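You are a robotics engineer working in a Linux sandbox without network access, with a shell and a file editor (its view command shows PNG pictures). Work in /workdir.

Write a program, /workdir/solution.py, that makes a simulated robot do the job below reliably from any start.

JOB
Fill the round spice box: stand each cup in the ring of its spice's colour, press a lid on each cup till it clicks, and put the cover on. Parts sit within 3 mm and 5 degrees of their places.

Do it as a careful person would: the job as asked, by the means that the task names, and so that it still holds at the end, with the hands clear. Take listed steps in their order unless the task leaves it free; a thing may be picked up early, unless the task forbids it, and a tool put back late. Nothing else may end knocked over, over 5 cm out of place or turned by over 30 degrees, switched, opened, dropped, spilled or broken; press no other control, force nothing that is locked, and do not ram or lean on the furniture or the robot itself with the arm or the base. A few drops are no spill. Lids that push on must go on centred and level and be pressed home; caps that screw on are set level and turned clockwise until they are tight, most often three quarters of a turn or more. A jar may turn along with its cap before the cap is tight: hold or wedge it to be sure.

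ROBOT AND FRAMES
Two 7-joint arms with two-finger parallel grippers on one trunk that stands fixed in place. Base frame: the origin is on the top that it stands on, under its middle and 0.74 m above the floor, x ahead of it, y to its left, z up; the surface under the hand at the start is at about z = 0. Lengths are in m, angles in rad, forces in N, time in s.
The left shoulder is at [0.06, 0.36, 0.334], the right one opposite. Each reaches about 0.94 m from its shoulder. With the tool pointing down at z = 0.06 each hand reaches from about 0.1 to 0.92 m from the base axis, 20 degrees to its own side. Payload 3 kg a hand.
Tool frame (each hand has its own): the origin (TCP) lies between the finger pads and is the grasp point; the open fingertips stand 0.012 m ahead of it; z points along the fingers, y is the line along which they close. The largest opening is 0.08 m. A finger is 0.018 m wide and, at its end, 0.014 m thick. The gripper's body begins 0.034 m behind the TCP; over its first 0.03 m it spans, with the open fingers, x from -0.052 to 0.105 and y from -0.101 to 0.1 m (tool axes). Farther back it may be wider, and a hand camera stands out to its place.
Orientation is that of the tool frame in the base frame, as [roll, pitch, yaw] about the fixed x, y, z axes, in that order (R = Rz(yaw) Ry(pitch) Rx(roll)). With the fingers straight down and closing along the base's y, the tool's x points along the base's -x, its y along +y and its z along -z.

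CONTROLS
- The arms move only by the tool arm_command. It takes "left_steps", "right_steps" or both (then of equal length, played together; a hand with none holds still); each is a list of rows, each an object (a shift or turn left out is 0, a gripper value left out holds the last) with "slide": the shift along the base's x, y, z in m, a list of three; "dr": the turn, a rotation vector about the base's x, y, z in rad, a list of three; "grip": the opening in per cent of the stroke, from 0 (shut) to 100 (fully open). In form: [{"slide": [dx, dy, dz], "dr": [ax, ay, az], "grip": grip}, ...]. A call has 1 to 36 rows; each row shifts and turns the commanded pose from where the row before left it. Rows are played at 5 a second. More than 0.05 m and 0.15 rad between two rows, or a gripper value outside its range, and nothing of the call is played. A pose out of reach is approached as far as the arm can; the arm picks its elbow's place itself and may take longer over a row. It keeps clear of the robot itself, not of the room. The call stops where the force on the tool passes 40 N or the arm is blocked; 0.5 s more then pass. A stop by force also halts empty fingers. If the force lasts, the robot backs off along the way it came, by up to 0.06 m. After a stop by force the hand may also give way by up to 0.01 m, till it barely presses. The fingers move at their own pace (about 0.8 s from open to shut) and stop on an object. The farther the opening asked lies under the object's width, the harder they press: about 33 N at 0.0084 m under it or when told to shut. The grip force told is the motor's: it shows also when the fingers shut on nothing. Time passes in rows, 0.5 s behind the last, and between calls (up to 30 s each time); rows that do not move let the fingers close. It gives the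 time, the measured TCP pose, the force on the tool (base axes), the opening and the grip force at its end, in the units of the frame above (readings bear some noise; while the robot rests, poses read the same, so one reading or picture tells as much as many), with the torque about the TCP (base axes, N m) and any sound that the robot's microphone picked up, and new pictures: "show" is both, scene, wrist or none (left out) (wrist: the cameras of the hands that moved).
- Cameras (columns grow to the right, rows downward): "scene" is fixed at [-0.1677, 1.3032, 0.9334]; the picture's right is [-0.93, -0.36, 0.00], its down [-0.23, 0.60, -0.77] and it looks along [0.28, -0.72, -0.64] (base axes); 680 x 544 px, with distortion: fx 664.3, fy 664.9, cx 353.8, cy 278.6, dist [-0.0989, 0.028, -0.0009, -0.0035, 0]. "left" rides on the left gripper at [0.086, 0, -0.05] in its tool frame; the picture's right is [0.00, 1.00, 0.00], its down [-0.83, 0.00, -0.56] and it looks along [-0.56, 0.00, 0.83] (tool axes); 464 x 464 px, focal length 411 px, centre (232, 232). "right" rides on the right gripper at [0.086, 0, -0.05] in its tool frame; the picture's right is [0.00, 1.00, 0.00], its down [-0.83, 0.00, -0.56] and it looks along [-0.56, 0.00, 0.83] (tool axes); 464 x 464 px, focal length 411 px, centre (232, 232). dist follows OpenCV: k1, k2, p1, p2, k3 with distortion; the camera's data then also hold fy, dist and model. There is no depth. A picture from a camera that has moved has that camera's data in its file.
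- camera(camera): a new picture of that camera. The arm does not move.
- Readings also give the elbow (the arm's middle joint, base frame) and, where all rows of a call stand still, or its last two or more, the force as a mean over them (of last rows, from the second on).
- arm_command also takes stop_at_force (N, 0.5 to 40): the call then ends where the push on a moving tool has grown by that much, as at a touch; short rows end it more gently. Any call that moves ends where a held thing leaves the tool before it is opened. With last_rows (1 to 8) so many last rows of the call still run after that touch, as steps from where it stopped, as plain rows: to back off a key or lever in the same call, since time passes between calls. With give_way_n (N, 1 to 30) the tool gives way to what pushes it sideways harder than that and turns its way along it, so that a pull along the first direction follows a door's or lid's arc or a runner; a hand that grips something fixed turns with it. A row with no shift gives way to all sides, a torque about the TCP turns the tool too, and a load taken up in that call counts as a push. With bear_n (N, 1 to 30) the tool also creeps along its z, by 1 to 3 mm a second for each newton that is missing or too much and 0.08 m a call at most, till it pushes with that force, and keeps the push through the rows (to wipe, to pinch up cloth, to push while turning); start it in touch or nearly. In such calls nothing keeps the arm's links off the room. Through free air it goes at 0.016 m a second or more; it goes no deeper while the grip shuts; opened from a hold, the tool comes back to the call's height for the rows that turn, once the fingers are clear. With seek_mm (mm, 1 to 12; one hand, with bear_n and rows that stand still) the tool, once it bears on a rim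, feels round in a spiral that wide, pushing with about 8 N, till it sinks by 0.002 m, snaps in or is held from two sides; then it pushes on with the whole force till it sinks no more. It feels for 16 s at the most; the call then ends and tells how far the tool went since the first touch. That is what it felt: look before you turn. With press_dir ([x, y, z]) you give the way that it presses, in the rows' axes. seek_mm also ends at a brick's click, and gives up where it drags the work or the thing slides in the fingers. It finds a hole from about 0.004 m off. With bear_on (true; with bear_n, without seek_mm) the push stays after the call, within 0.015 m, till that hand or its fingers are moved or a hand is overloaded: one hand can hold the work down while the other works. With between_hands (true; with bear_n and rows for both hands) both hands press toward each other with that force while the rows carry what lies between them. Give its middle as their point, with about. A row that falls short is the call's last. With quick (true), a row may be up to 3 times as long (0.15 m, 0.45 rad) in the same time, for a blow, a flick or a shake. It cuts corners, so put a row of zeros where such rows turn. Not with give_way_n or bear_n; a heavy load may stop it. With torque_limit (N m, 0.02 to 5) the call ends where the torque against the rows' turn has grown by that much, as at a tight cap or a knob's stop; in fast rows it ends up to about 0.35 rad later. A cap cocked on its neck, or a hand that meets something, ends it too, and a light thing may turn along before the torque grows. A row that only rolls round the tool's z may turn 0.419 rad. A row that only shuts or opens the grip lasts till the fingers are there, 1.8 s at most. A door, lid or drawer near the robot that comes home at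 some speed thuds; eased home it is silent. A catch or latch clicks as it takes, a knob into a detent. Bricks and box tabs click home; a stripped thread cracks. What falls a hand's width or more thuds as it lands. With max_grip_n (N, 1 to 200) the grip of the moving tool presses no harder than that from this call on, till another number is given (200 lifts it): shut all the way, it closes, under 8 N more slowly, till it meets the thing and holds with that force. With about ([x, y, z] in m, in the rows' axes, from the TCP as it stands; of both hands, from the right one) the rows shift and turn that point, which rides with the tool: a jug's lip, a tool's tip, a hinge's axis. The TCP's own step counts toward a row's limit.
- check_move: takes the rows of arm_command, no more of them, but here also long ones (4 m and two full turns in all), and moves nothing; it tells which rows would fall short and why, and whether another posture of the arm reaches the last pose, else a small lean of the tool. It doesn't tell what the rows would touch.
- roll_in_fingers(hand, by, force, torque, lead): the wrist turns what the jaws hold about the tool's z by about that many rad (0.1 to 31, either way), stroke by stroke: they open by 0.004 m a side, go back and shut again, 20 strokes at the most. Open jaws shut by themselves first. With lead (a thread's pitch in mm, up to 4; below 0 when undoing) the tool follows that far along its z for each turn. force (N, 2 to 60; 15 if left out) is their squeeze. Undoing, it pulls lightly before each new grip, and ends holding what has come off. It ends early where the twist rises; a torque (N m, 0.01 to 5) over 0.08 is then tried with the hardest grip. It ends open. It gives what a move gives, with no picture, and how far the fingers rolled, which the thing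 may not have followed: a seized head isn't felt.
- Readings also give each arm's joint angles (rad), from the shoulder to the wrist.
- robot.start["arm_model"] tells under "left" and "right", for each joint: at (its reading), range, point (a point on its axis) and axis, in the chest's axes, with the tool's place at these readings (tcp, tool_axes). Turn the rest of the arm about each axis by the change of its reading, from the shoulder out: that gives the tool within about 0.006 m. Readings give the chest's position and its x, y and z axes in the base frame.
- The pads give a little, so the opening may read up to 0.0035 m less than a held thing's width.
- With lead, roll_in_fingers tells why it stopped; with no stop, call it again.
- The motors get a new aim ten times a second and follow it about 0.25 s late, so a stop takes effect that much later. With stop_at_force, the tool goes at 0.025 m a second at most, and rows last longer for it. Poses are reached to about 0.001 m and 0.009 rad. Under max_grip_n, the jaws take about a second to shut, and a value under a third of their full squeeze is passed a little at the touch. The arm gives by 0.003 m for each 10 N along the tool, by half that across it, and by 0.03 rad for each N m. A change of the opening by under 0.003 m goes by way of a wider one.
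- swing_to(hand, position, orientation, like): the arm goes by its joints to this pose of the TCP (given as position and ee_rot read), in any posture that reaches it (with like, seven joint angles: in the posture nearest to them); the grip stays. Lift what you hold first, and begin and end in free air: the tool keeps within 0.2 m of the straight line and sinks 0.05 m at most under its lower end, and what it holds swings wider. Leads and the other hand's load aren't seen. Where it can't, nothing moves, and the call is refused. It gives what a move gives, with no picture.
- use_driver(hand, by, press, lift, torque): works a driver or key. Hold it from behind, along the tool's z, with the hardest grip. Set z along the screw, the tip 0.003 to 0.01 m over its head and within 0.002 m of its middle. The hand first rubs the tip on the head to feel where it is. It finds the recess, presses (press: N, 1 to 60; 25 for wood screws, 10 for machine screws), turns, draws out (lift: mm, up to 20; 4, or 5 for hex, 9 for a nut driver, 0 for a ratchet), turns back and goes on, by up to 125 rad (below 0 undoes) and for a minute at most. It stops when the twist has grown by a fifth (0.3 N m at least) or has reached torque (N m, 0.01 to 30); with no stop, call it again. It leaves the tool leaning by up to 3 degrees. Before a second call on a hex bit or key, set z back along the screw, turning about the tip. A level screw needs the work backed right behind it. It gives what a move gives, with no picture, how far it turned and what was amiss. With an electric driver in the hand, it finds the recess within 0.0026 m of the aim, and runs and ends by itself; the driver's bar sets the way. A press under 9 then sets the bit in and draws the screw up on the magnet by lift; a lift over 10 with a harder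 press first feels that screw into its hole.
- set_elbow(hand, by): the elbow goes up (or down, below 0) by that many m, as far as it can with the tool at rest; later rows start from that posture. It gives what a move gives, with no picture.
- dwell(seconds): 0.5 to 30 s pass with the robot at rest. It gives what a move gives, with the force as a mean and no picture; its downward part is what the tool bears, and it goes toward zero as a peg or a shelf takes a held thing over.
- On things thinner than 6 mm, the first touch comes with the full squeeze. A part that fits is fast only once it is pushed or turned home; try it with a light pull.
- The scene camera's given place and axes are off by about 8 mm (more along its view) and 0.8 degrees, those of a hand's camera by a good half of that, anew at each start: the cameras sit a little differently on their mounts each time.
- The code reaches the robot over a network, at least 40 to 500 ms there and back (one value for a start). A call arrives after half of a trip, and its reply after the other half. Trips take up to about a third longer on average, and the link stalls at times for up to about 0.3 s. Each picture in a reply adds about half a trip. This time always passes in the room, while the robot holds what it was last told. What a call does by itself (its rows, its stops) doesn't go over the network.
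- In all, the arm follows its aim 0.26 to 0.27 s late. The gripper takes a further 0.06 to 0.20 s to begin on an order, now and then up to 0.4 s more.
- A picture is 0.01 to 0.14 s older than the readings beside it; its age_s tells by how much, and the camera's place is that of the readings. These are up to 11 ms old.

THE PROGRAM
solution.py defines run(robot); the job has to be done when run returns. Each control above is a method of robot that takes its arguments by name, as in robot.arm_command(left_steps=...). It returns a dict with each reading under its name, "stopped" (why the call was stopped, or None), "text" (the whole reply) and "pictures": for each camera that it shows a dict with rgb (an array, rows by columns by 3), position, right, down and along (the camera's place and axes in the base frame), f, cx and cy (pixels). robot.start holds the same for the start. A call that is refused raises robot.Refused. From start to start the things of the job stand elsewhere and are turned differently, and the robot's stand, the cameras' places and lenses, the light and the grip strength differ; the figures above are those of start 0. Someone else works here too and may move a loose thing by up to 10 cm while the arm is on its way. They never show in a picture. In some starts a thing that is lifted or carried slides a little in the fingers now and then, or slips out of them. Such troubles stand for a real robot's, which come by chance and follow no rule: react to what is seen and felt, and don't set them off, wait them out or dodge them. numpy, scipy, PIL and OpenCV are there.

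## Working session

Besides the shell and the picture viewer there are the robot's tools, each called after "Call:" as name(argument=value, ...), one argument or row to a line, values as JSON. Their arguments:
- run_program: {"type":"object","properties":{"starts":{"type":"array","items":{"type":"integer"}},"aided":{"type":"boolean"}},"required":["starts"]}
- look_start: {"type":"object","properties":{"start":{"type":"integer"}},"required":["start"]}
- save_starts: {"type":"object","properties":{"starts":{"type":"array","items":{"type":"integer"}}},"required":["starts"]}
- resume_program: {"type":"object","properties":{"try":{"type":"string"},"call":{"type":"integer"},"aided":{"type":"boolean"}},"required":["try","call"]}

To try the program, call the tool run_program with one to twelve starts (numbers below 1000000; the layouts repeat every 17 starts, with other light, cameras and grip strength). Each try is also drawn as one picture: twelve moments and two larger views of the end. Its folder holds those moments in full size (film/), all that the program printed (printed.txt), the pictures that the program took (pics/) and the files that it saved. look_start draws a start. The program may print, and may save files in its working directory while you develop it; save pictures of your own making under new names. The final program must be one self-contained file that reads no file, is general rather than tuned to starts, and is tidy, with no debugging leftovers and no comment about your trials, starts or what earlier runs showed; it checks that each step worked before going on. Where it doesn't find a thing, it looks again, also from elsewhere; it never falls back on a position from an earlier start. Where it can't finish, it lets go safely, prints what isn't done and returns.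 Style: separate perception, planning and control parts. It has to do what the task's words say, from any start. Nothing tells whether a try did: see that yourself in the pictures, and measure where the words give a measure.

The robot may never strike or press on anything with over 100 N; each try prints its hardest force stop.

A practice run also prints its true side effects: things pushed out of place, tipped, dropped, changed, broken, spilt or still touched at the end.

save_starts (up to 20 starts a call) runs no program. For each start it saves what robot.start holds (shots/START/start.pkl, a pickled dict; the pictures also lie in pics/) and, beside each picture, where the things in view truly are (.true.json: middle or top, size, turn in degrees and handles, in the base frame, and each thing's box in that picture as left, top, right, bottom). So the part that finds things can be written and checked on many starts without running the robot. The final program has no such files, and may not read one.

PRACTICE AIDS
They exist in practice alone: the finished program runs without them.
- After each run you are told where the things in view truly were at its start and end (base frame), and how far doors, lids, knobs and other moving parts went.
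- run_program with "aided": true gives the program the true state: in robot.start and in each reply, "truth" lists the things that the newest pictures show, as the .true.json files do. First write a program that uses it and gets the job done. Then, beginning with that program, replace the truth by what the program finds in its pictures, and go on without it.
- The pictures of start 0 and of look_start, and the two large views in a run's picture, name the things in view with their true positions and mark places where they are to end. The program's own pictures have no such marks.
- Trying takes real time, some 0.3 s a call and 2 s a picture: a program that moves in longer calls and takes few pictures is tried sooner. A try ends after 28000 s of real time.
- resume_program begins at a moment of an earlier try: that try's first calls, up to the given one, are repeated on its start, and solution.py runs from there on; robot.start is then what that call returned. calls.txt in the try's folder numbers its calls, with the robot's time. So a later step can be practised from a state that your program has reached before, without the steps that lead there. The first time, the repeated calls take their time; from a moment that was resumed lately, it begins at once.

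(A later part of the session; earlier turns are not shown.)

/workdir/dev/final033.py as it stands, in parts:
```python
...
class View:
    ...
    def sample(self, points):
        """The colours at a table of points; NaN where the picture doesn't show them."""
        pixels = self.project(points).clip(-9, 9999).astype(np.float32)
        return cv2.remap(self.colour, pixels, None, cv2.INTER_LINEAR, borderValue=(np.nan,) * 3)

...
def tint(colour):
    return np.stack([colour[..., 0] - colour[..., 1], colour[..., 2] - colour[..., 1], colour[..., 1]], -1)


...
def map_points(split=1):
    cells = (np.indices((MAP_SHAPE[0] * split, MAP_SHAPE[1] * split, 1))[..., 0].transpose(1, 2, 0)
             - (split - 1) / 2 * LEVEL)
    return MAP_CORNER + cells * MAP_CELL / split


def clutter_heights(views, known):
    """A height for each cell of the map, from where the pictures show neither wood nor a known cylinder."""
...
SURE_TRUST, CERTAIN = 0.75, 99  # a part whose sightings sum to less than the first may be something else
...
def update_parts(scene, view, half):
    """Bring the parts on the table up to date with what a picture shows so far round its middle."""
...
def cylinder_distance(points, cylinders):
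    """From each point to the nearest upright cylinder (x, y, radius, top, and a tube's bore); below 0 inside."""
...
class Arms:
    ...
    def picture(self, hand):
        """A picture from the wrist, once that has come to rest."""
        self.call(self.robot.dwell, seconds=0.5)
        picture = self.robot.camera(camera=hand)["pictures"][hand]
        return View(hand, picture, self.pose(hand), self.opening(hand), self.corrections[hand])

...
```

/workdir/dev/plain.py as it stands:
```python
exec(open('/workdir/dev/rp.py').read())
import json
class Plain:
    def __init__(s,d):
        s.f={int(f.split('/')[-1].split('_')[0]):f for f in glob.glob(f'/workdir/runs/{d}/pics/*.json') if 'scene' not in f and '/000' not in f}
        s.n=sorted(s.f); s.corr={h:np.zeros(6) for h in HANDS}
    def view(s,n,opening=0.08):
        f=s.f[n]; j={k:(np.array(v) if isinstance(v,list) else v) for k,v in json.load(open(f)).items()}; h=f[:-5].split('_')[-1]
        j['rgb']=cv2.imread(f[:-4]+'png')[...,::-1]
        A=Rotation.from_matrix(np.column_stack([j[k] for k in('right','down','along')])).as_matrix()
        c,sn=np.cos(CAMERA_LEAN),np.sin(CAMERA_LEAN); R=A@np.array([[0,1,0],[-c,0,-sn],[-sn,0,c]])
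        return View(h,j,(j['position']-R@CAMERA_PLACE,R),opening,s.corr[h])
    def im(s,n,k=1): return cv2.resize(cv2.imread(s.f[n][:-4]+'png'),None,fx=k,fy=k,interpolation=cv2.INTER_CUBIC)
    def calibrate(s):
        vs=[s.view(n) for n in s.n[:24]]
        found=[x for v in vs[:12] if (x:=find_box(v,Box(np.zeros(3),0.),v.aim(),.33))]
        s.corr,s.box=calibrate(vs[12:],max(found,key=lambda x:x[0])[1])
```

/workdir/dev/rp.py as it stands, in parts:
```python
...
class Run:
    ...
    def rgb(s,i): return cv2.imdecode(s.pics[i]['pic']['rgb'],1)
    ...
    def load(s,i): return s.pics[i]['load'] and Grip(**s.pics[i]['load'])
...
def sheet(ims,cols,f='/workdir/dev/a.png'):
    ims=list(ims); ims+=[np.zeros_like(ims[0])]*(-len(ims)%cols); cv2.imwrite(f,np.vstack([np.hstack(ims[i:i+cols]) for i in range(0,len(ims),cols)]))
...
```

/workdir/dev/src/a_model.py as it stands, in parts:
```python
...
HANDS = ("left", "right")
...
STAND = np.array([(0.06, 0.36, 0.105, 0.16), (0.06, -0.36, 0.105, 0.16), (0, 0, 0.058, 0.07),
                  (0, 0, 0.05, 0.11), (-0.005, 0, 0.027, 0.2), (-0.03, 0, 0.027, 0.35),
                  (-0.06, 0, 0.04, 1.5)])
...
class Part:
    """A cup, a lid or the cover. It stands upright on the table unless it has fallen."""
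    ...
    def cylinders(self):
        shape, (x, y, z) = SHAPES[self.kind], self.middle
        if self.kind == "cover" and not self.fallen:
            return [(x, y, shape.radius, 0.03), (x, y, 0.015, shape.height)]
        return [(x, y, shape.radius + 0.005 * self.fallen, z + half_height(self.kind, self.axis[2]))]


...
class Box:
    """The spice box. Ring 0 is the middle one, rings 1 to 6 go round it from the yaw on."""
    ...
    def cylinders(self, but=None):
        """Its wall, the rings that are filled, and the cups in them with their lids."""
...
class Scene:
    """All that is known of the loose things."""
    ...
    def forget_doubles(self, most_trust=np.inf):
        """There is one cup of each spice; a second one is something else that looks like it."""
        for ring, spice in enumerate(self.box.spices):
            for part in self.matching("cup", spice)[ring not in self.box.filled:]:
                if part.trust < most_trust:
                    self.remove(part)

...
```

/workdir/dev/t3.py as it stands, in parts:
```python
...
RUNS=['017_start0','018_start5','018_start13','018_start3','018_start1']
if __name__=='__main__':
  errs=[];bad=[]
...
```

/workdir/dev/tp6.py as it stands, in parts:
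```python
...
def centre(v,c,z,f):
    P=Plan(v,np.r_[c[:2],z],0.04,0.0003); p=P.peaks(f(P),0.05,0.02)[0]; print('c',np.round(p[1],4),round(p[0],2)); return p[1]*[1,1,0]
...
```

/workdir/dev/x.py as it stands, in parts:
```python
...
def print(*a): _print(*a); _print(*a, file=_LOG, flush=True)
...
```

```bash
cd /workdir && cat > dev/w4.py <<'E'
exec(open('/workdir/dev/plain.py').read())
import os
rows=[]
for d in sorted(glob.glob('/workdir/shots/[23]??'))+sorted(glob.glob('/workdir/runs/0[23][3478]_start1??')):
    st=int(d[-3:]); r=[st]
    for h in HANDS:
        f=f'{d}/pics/000_{h}.json'
        if not os.path.exists(f): r+= [np.nan]*6; continue
        P=Plain.__new__(Plain); P.f={0:f}; P.corr={h:np.zeros(6)}; v=P.view(0)
        pts=map_points(2); m=(np.abs(pts[...,0]-0.28)<0.22)&(np.abs(pts[...,1])<0.5)
        c=v.sample(pts)[m]; c=c[~np.isnan(c[:,0])]
        if len(c)<200: r+=[np.nan]*6; continue
        t=tint(c); w=(t[:,0]>0.08)&(t[:,1]<-0.15); med=np.median(t[w],0); rgb=np.exp(c[w])-8
        g=v.picture['rgb'][...,1].astype(np.float32); noise=np.median(np.abs(g-cv2.GaussianBlur(g,(3,3),0)))
        r+=[*med,np.percentile(rgb[:,0],98),(v.picture['rgb'].max(2)>=250).mean(),noise]
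    rows.append(r)
R=np.array(rows); np.save('/workdir/dev/light.npy',R)
A=np.vstack([R[:,[0,1,2,3,4,5,6]],R[:,[0,7,8,9,10,11,12]]]); A=A[~np.isnan(A[:,1])]
for k,n in enumerate(['r/g','b/g','g','red98','sat','noise'],1):
    o=np.argsort(A[:,k]); print(n,np.percentile(A[:,k],[0,1,5,50,95,99,100]),'low',A[o[:6],0].astype(int),'high',A[o[::-1][:10],0].astype(int))
print(R[np.isin(R[:,0],[144,146,140])])
E
python3 dev/w4.py
```

```text
r/g [0.128 0.14  0.156 0.212 0.252 0.296 0.351] low [273 127 122 351 330 253] high [262 136 322 298 102 135 109 224 279 339]
b/g [-0.513 -0.441 -0.424 -0.358 -0.266 -0.241 -0.219] low [109 263 247 221 136 309] high [267 334 318 352 249 205 114 284 122 113]
g [3.78  3.87  3.973 4.289 4.601 4.748 4.771] low [223 221 264 109 111 235] high [304 325 308 240 100 313 206 270 115 340]
red98 [ 62.701  68.08   74.1   106.789 146.811 163.319 167.413] low [221 311 281 253 351 216] high [348 299 313 304 204 308 292 240 325 242]
sat [0.    0.    0.    0.    0.005 0.014 0.019] low [221 223 249 245 250 232] high [308 325 312 135 270 242 224 296 344 349]
noise [0.375 0.384 0.438 0.5   0.75  0.866 0.938] low [291 342 287 216 283 233] high [131 292 104 122 355 275 289 100 313 335]
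[[140.      0.219  -0.331   3.992  97.651   0.      0.562     nan     nan     nan     nan     nan     nan]
 [144.        nan     nan     nan     nan     nan     nan   0.187  -0.362   4.338 102.511   0.      0.5  ]
 [146.        nan     nan     nan     nan     nan     nan     nan     nan     nan     nan     nan     nan]]
```

```bash
cd /workdir && ls runs/034_start146/pics | head -8; cat > dev/w5.py <<'E'
exec(open('/workdir/dev/plain.py').read())
ims=[]
for d in ['runs/034_start144','runs/034_start146','shots/308','shots/221']:
    for h in ('scene','left','right'):
        im=cv2.imread(f'/workdir/{d}/pics/000_{h}.png'); ims.append(cv2.resize(im,(300,300)) if im is not None else np.zeros((300,300,3),np.uint8))
P=Plain('034_start144')
ims+=[cv2.resize(P.im(n),(300,300)) for n in P.n[:12]]
print([round(P.im(n).mean()) for n in P.n[:24]])
P=Plain('034_start146');print([round(P.im(n).mean()) for n in P.n[:24]])
sheet(ims,6)
E
python3 dev/w5.py
```

```text
000_left.json
000_left.png
000_right.json
000_right.png
000_scene.json
000_scene.png
009_left.json
009_left.png
[132, 115, 96, 102, 91, 116, 89, 87, 84, 91, 80, 68, 69, 74, 72, 74, 77, 75, 70, 66, 67, 63, 69, 65]
[87, 80, 63, 74, 73, 61, 59, 59, 58, 79, 64, 65, 57, 56, 56, 53, 51, 55, 58, 53, 53, 51, 51, 50]
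```

View /workdir/dev/a.png

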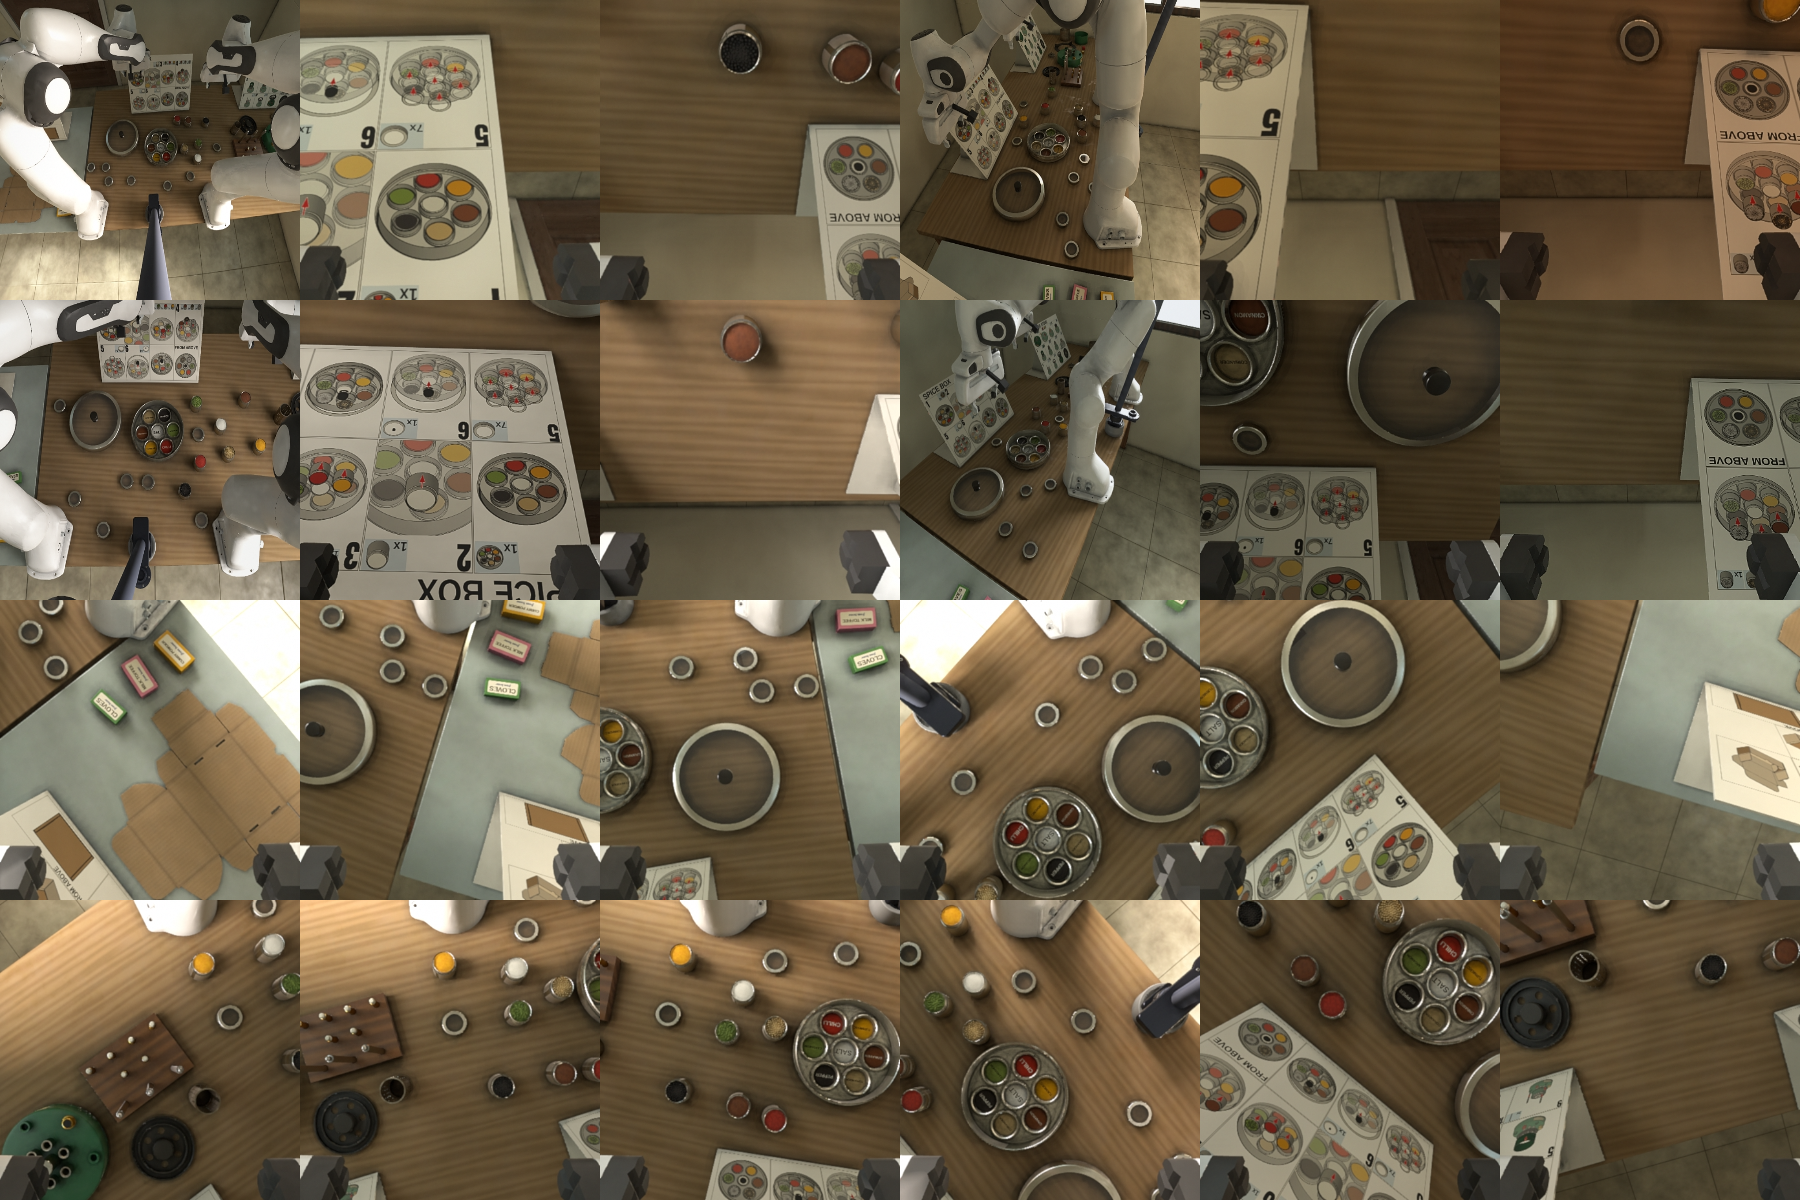

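View /workdir/dev/a.png

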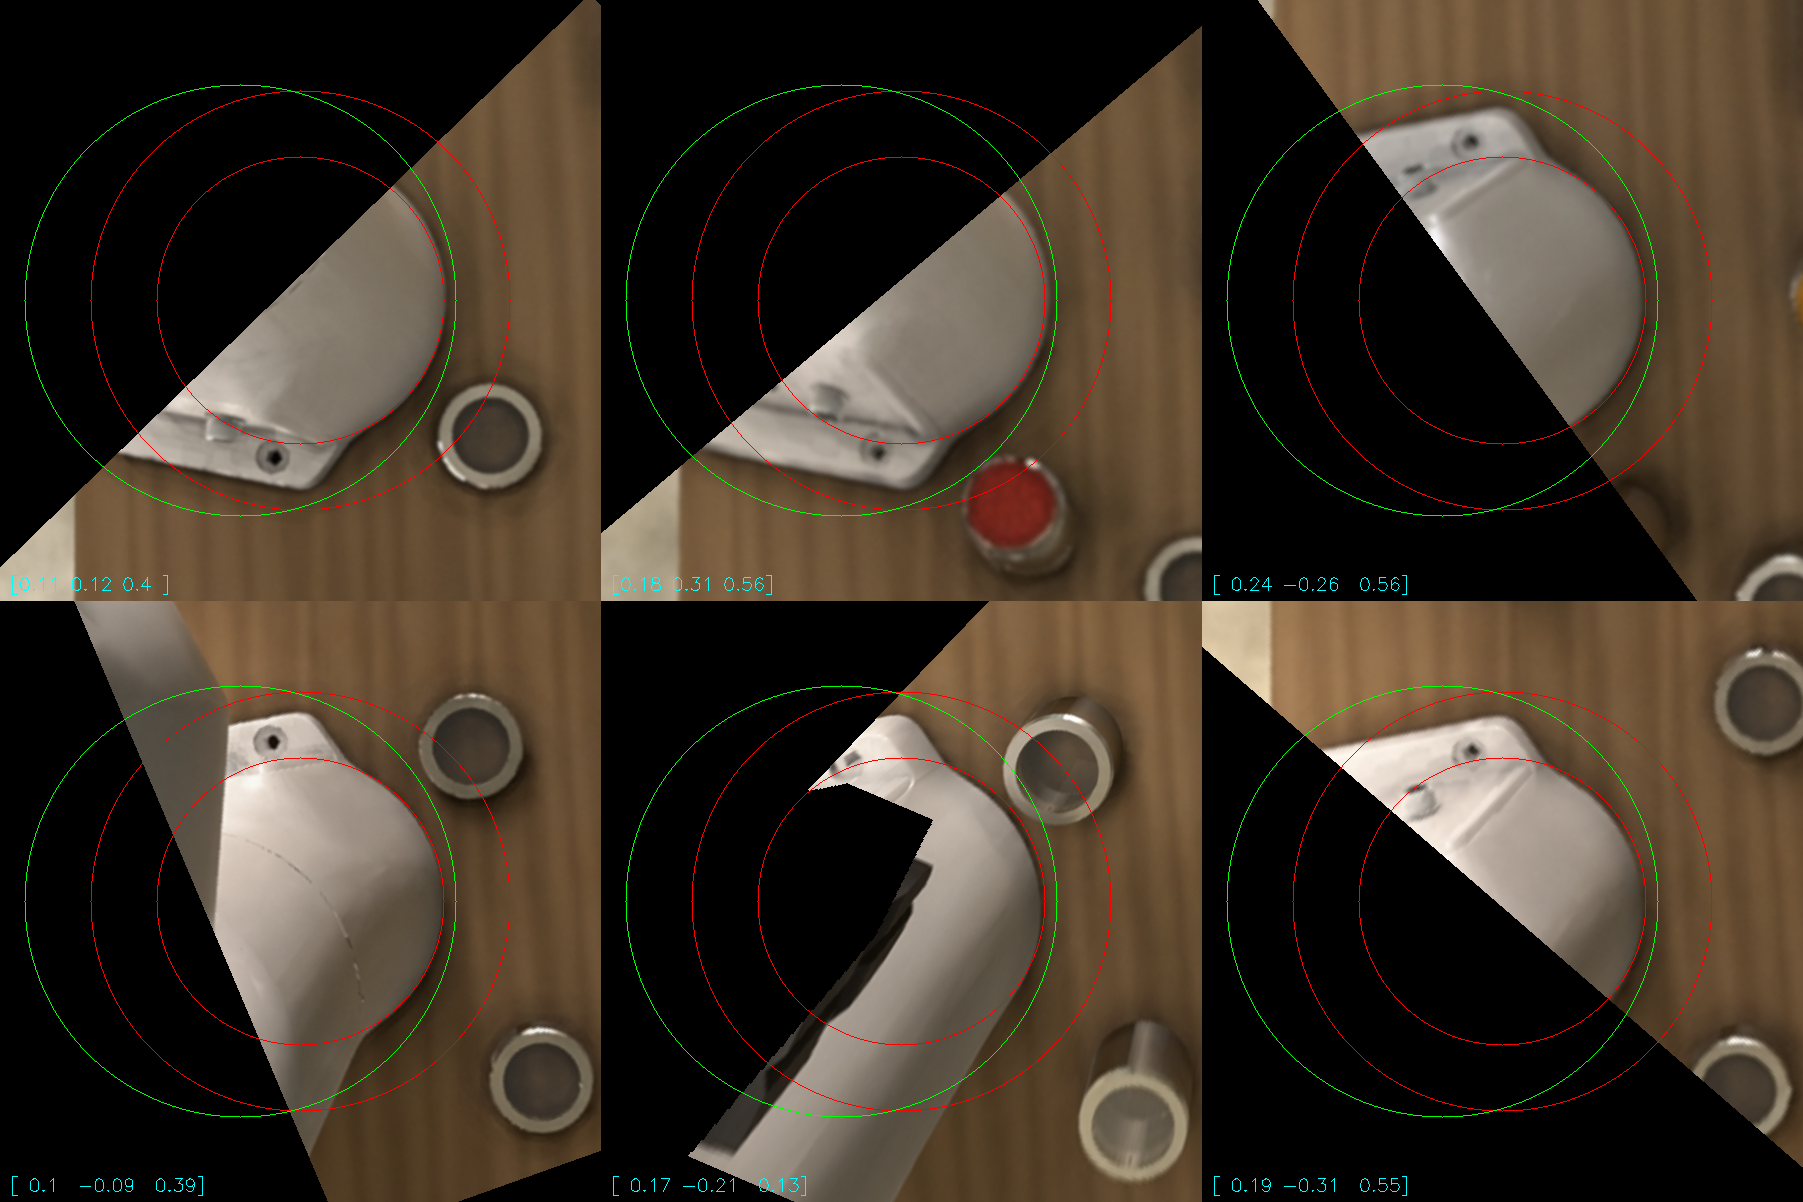

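```bash
cd /workdir && cat > dev/w7.py <<'E'
exec(open('/workdir/dev/plain.py').read())
for d in sorted(glob.glob('/workdir/runs/0[23][3478]_start1??'))[int(sys.argv[1])::2]:
    P=Plain(d.split('/')[-1]); P.calibrate()
    sc=Scene(P.box,[]); vs=[P.view(n) for n in P.n[:12]]
    for v in vs: update_parts(sc,v,.33)
    sc.forget_doubles(SURE_TRUST); h=clutter_heights(vs,sc.cylinders()+list(STAND))
    pickle.dump((P.corr,vars(sc.box),[vars(p) for p in sc.parts],h),open(f'/workdir/dev/k{d[-3:]}.pkl','wb'))
E
export OMP_NUM_THREADS=1 OPENBLAS_NUM_THREADS=1; time (python3 dev/w7.py 0 & python3 dev/w7.py 1; wait)
cat > dev/w8.py <<'E'
exec(open('/workdir/dev/plain.py').read())
ims=[]
for l in range(17):
  for st in range(100+l,151,17):
    if st<148:
        h=pickle.load(open(f'/workdir/dev/k{st}.pkl','rb'))[3]
        m=cv2.applyColorMap(np.uint8(h/0.28*255)[::-1,::-1][15:-15],cv2.COLORMAP_VIRIDIS); m=cv2.resize(m,None,fx=1.3,fy=1.3); cv2.putText(m,str(st),(2,12),0,.45,(0,0,255))
    ims.append(m if st<148 else m*0)
sheet(ims,6)
E
python3 dev/w8.py
```

```text
real	5m3.370s
user	9m33.451s
sys	0m12.290s
```

View /workdir/dev/a.png

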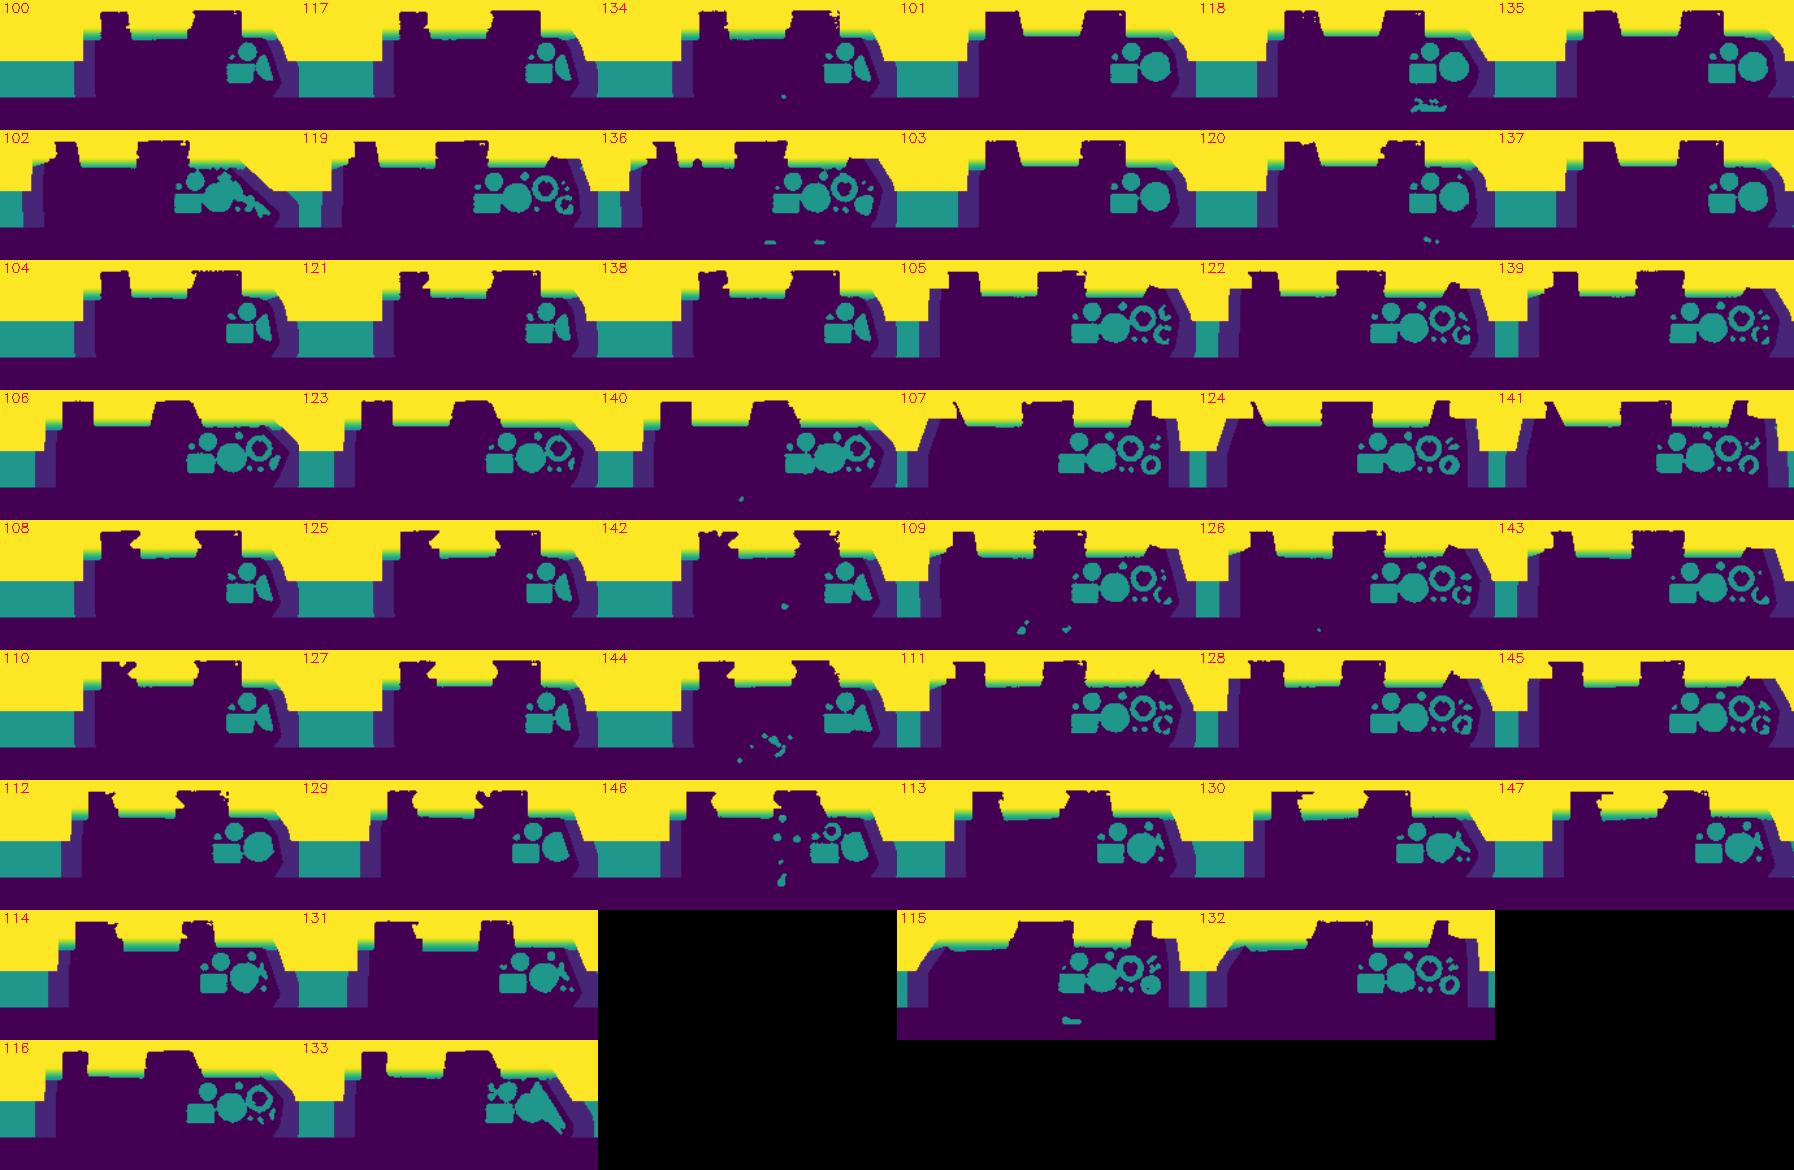

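```bash
cd /workdir && cat > dev/w9.py <<'E'
exec(open('/workdir/dev/plain.py').read())
def get(st):
    P=Plain(glob.glob(f'/workdir/runs/0[23][3478]_start{st}')[0].split('/')[-1]); P.corr,b,ps,h=pickle.load(open(f'/workdir/dev/k{st}.pkl','rb'))
    return P,Scene(Box(**b),[Part(**p) for p in ps]),h
if __name__=='__main__':
  ims=[]
  for st in (118,136,109,144,115,142,146,102,133,111,100,120):
    P,sc,h=get(st); same=[pickle.load(open(f'/workdir/dev/k{s}.pkl','rb'))[3]>0 for s in range(100+(st-100)%17,148,17)]
    true=np.min(same,0).repeat(2,0).repeat(2,1); false=(h>0.1).repeat(2,0).repeat(2,1)&~ndimage.binary_dilation(true,iterations=4)
    pts=map_points(2); free=~ndimage.binary_dilation(true,iterations=6)&(cylinder_distance(pts,sc.cylinders()+list(STAND))>0.03)&(pts[...,0]>-0.03)&(pts[...,0]<0.58)&(pts[...,1]<sc.box.centre[1]+0.4)
    lab,_=ndimage.label(ndimage.binary_erosion(true&(pts[...,0]<0.36)&(pts[...,1]<0)&(pts[...,1]>sc.box.centre[1]-0.68),iterations=3)); board=lab>0
    vs=[P.view(n) for n in P.n[:12]]; T=[tint(cv2.GaussianBlur(v.sample(pts),(3,3),.6)) for v in vs]
    A=np.zeros((300,600,3),np.uint8)
    for hand in HANDS:
        u=np.nanmedian(np.vstack([t[free] for v,t in zip(vs,T) if v.hand==hand]),0)
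        for m,col in ((free,(90,160,90)),(board,(255,100,0)),(false,(0,0,255))):
            o=np.vstack([t[m] for v,t in zip(vs,T) if v.hand==hand])-u; o=o[~np.isnan(o[:,0])][::(6 if m is free else 1)]
            x=(o[:,2]*100+130).clip(0,299).astype(int)
            A[(150-o[:,0]*700).clip(0,299).astype(int),x]=col; A[(150-o[:,1]*700).clip(0,299).astype(int),x+300]=col
    for y in (0.041,-0.049): A[int(150-y*700),:300]=200
    for y in (0.07,-0.16): A[int(150-y*700),300:]=200
    A[:,130]=A[:,430]=120; A[:,0]=255
    cv2.putText(A,str(st),(2,14),0,.5,(0,255,255)); ims.append(A)
  sheet(ims,3)
E
time python3 dev/w9.py
```

```text
real	0m3.389s
user	0m3.223s
sys	0m0.238s
```

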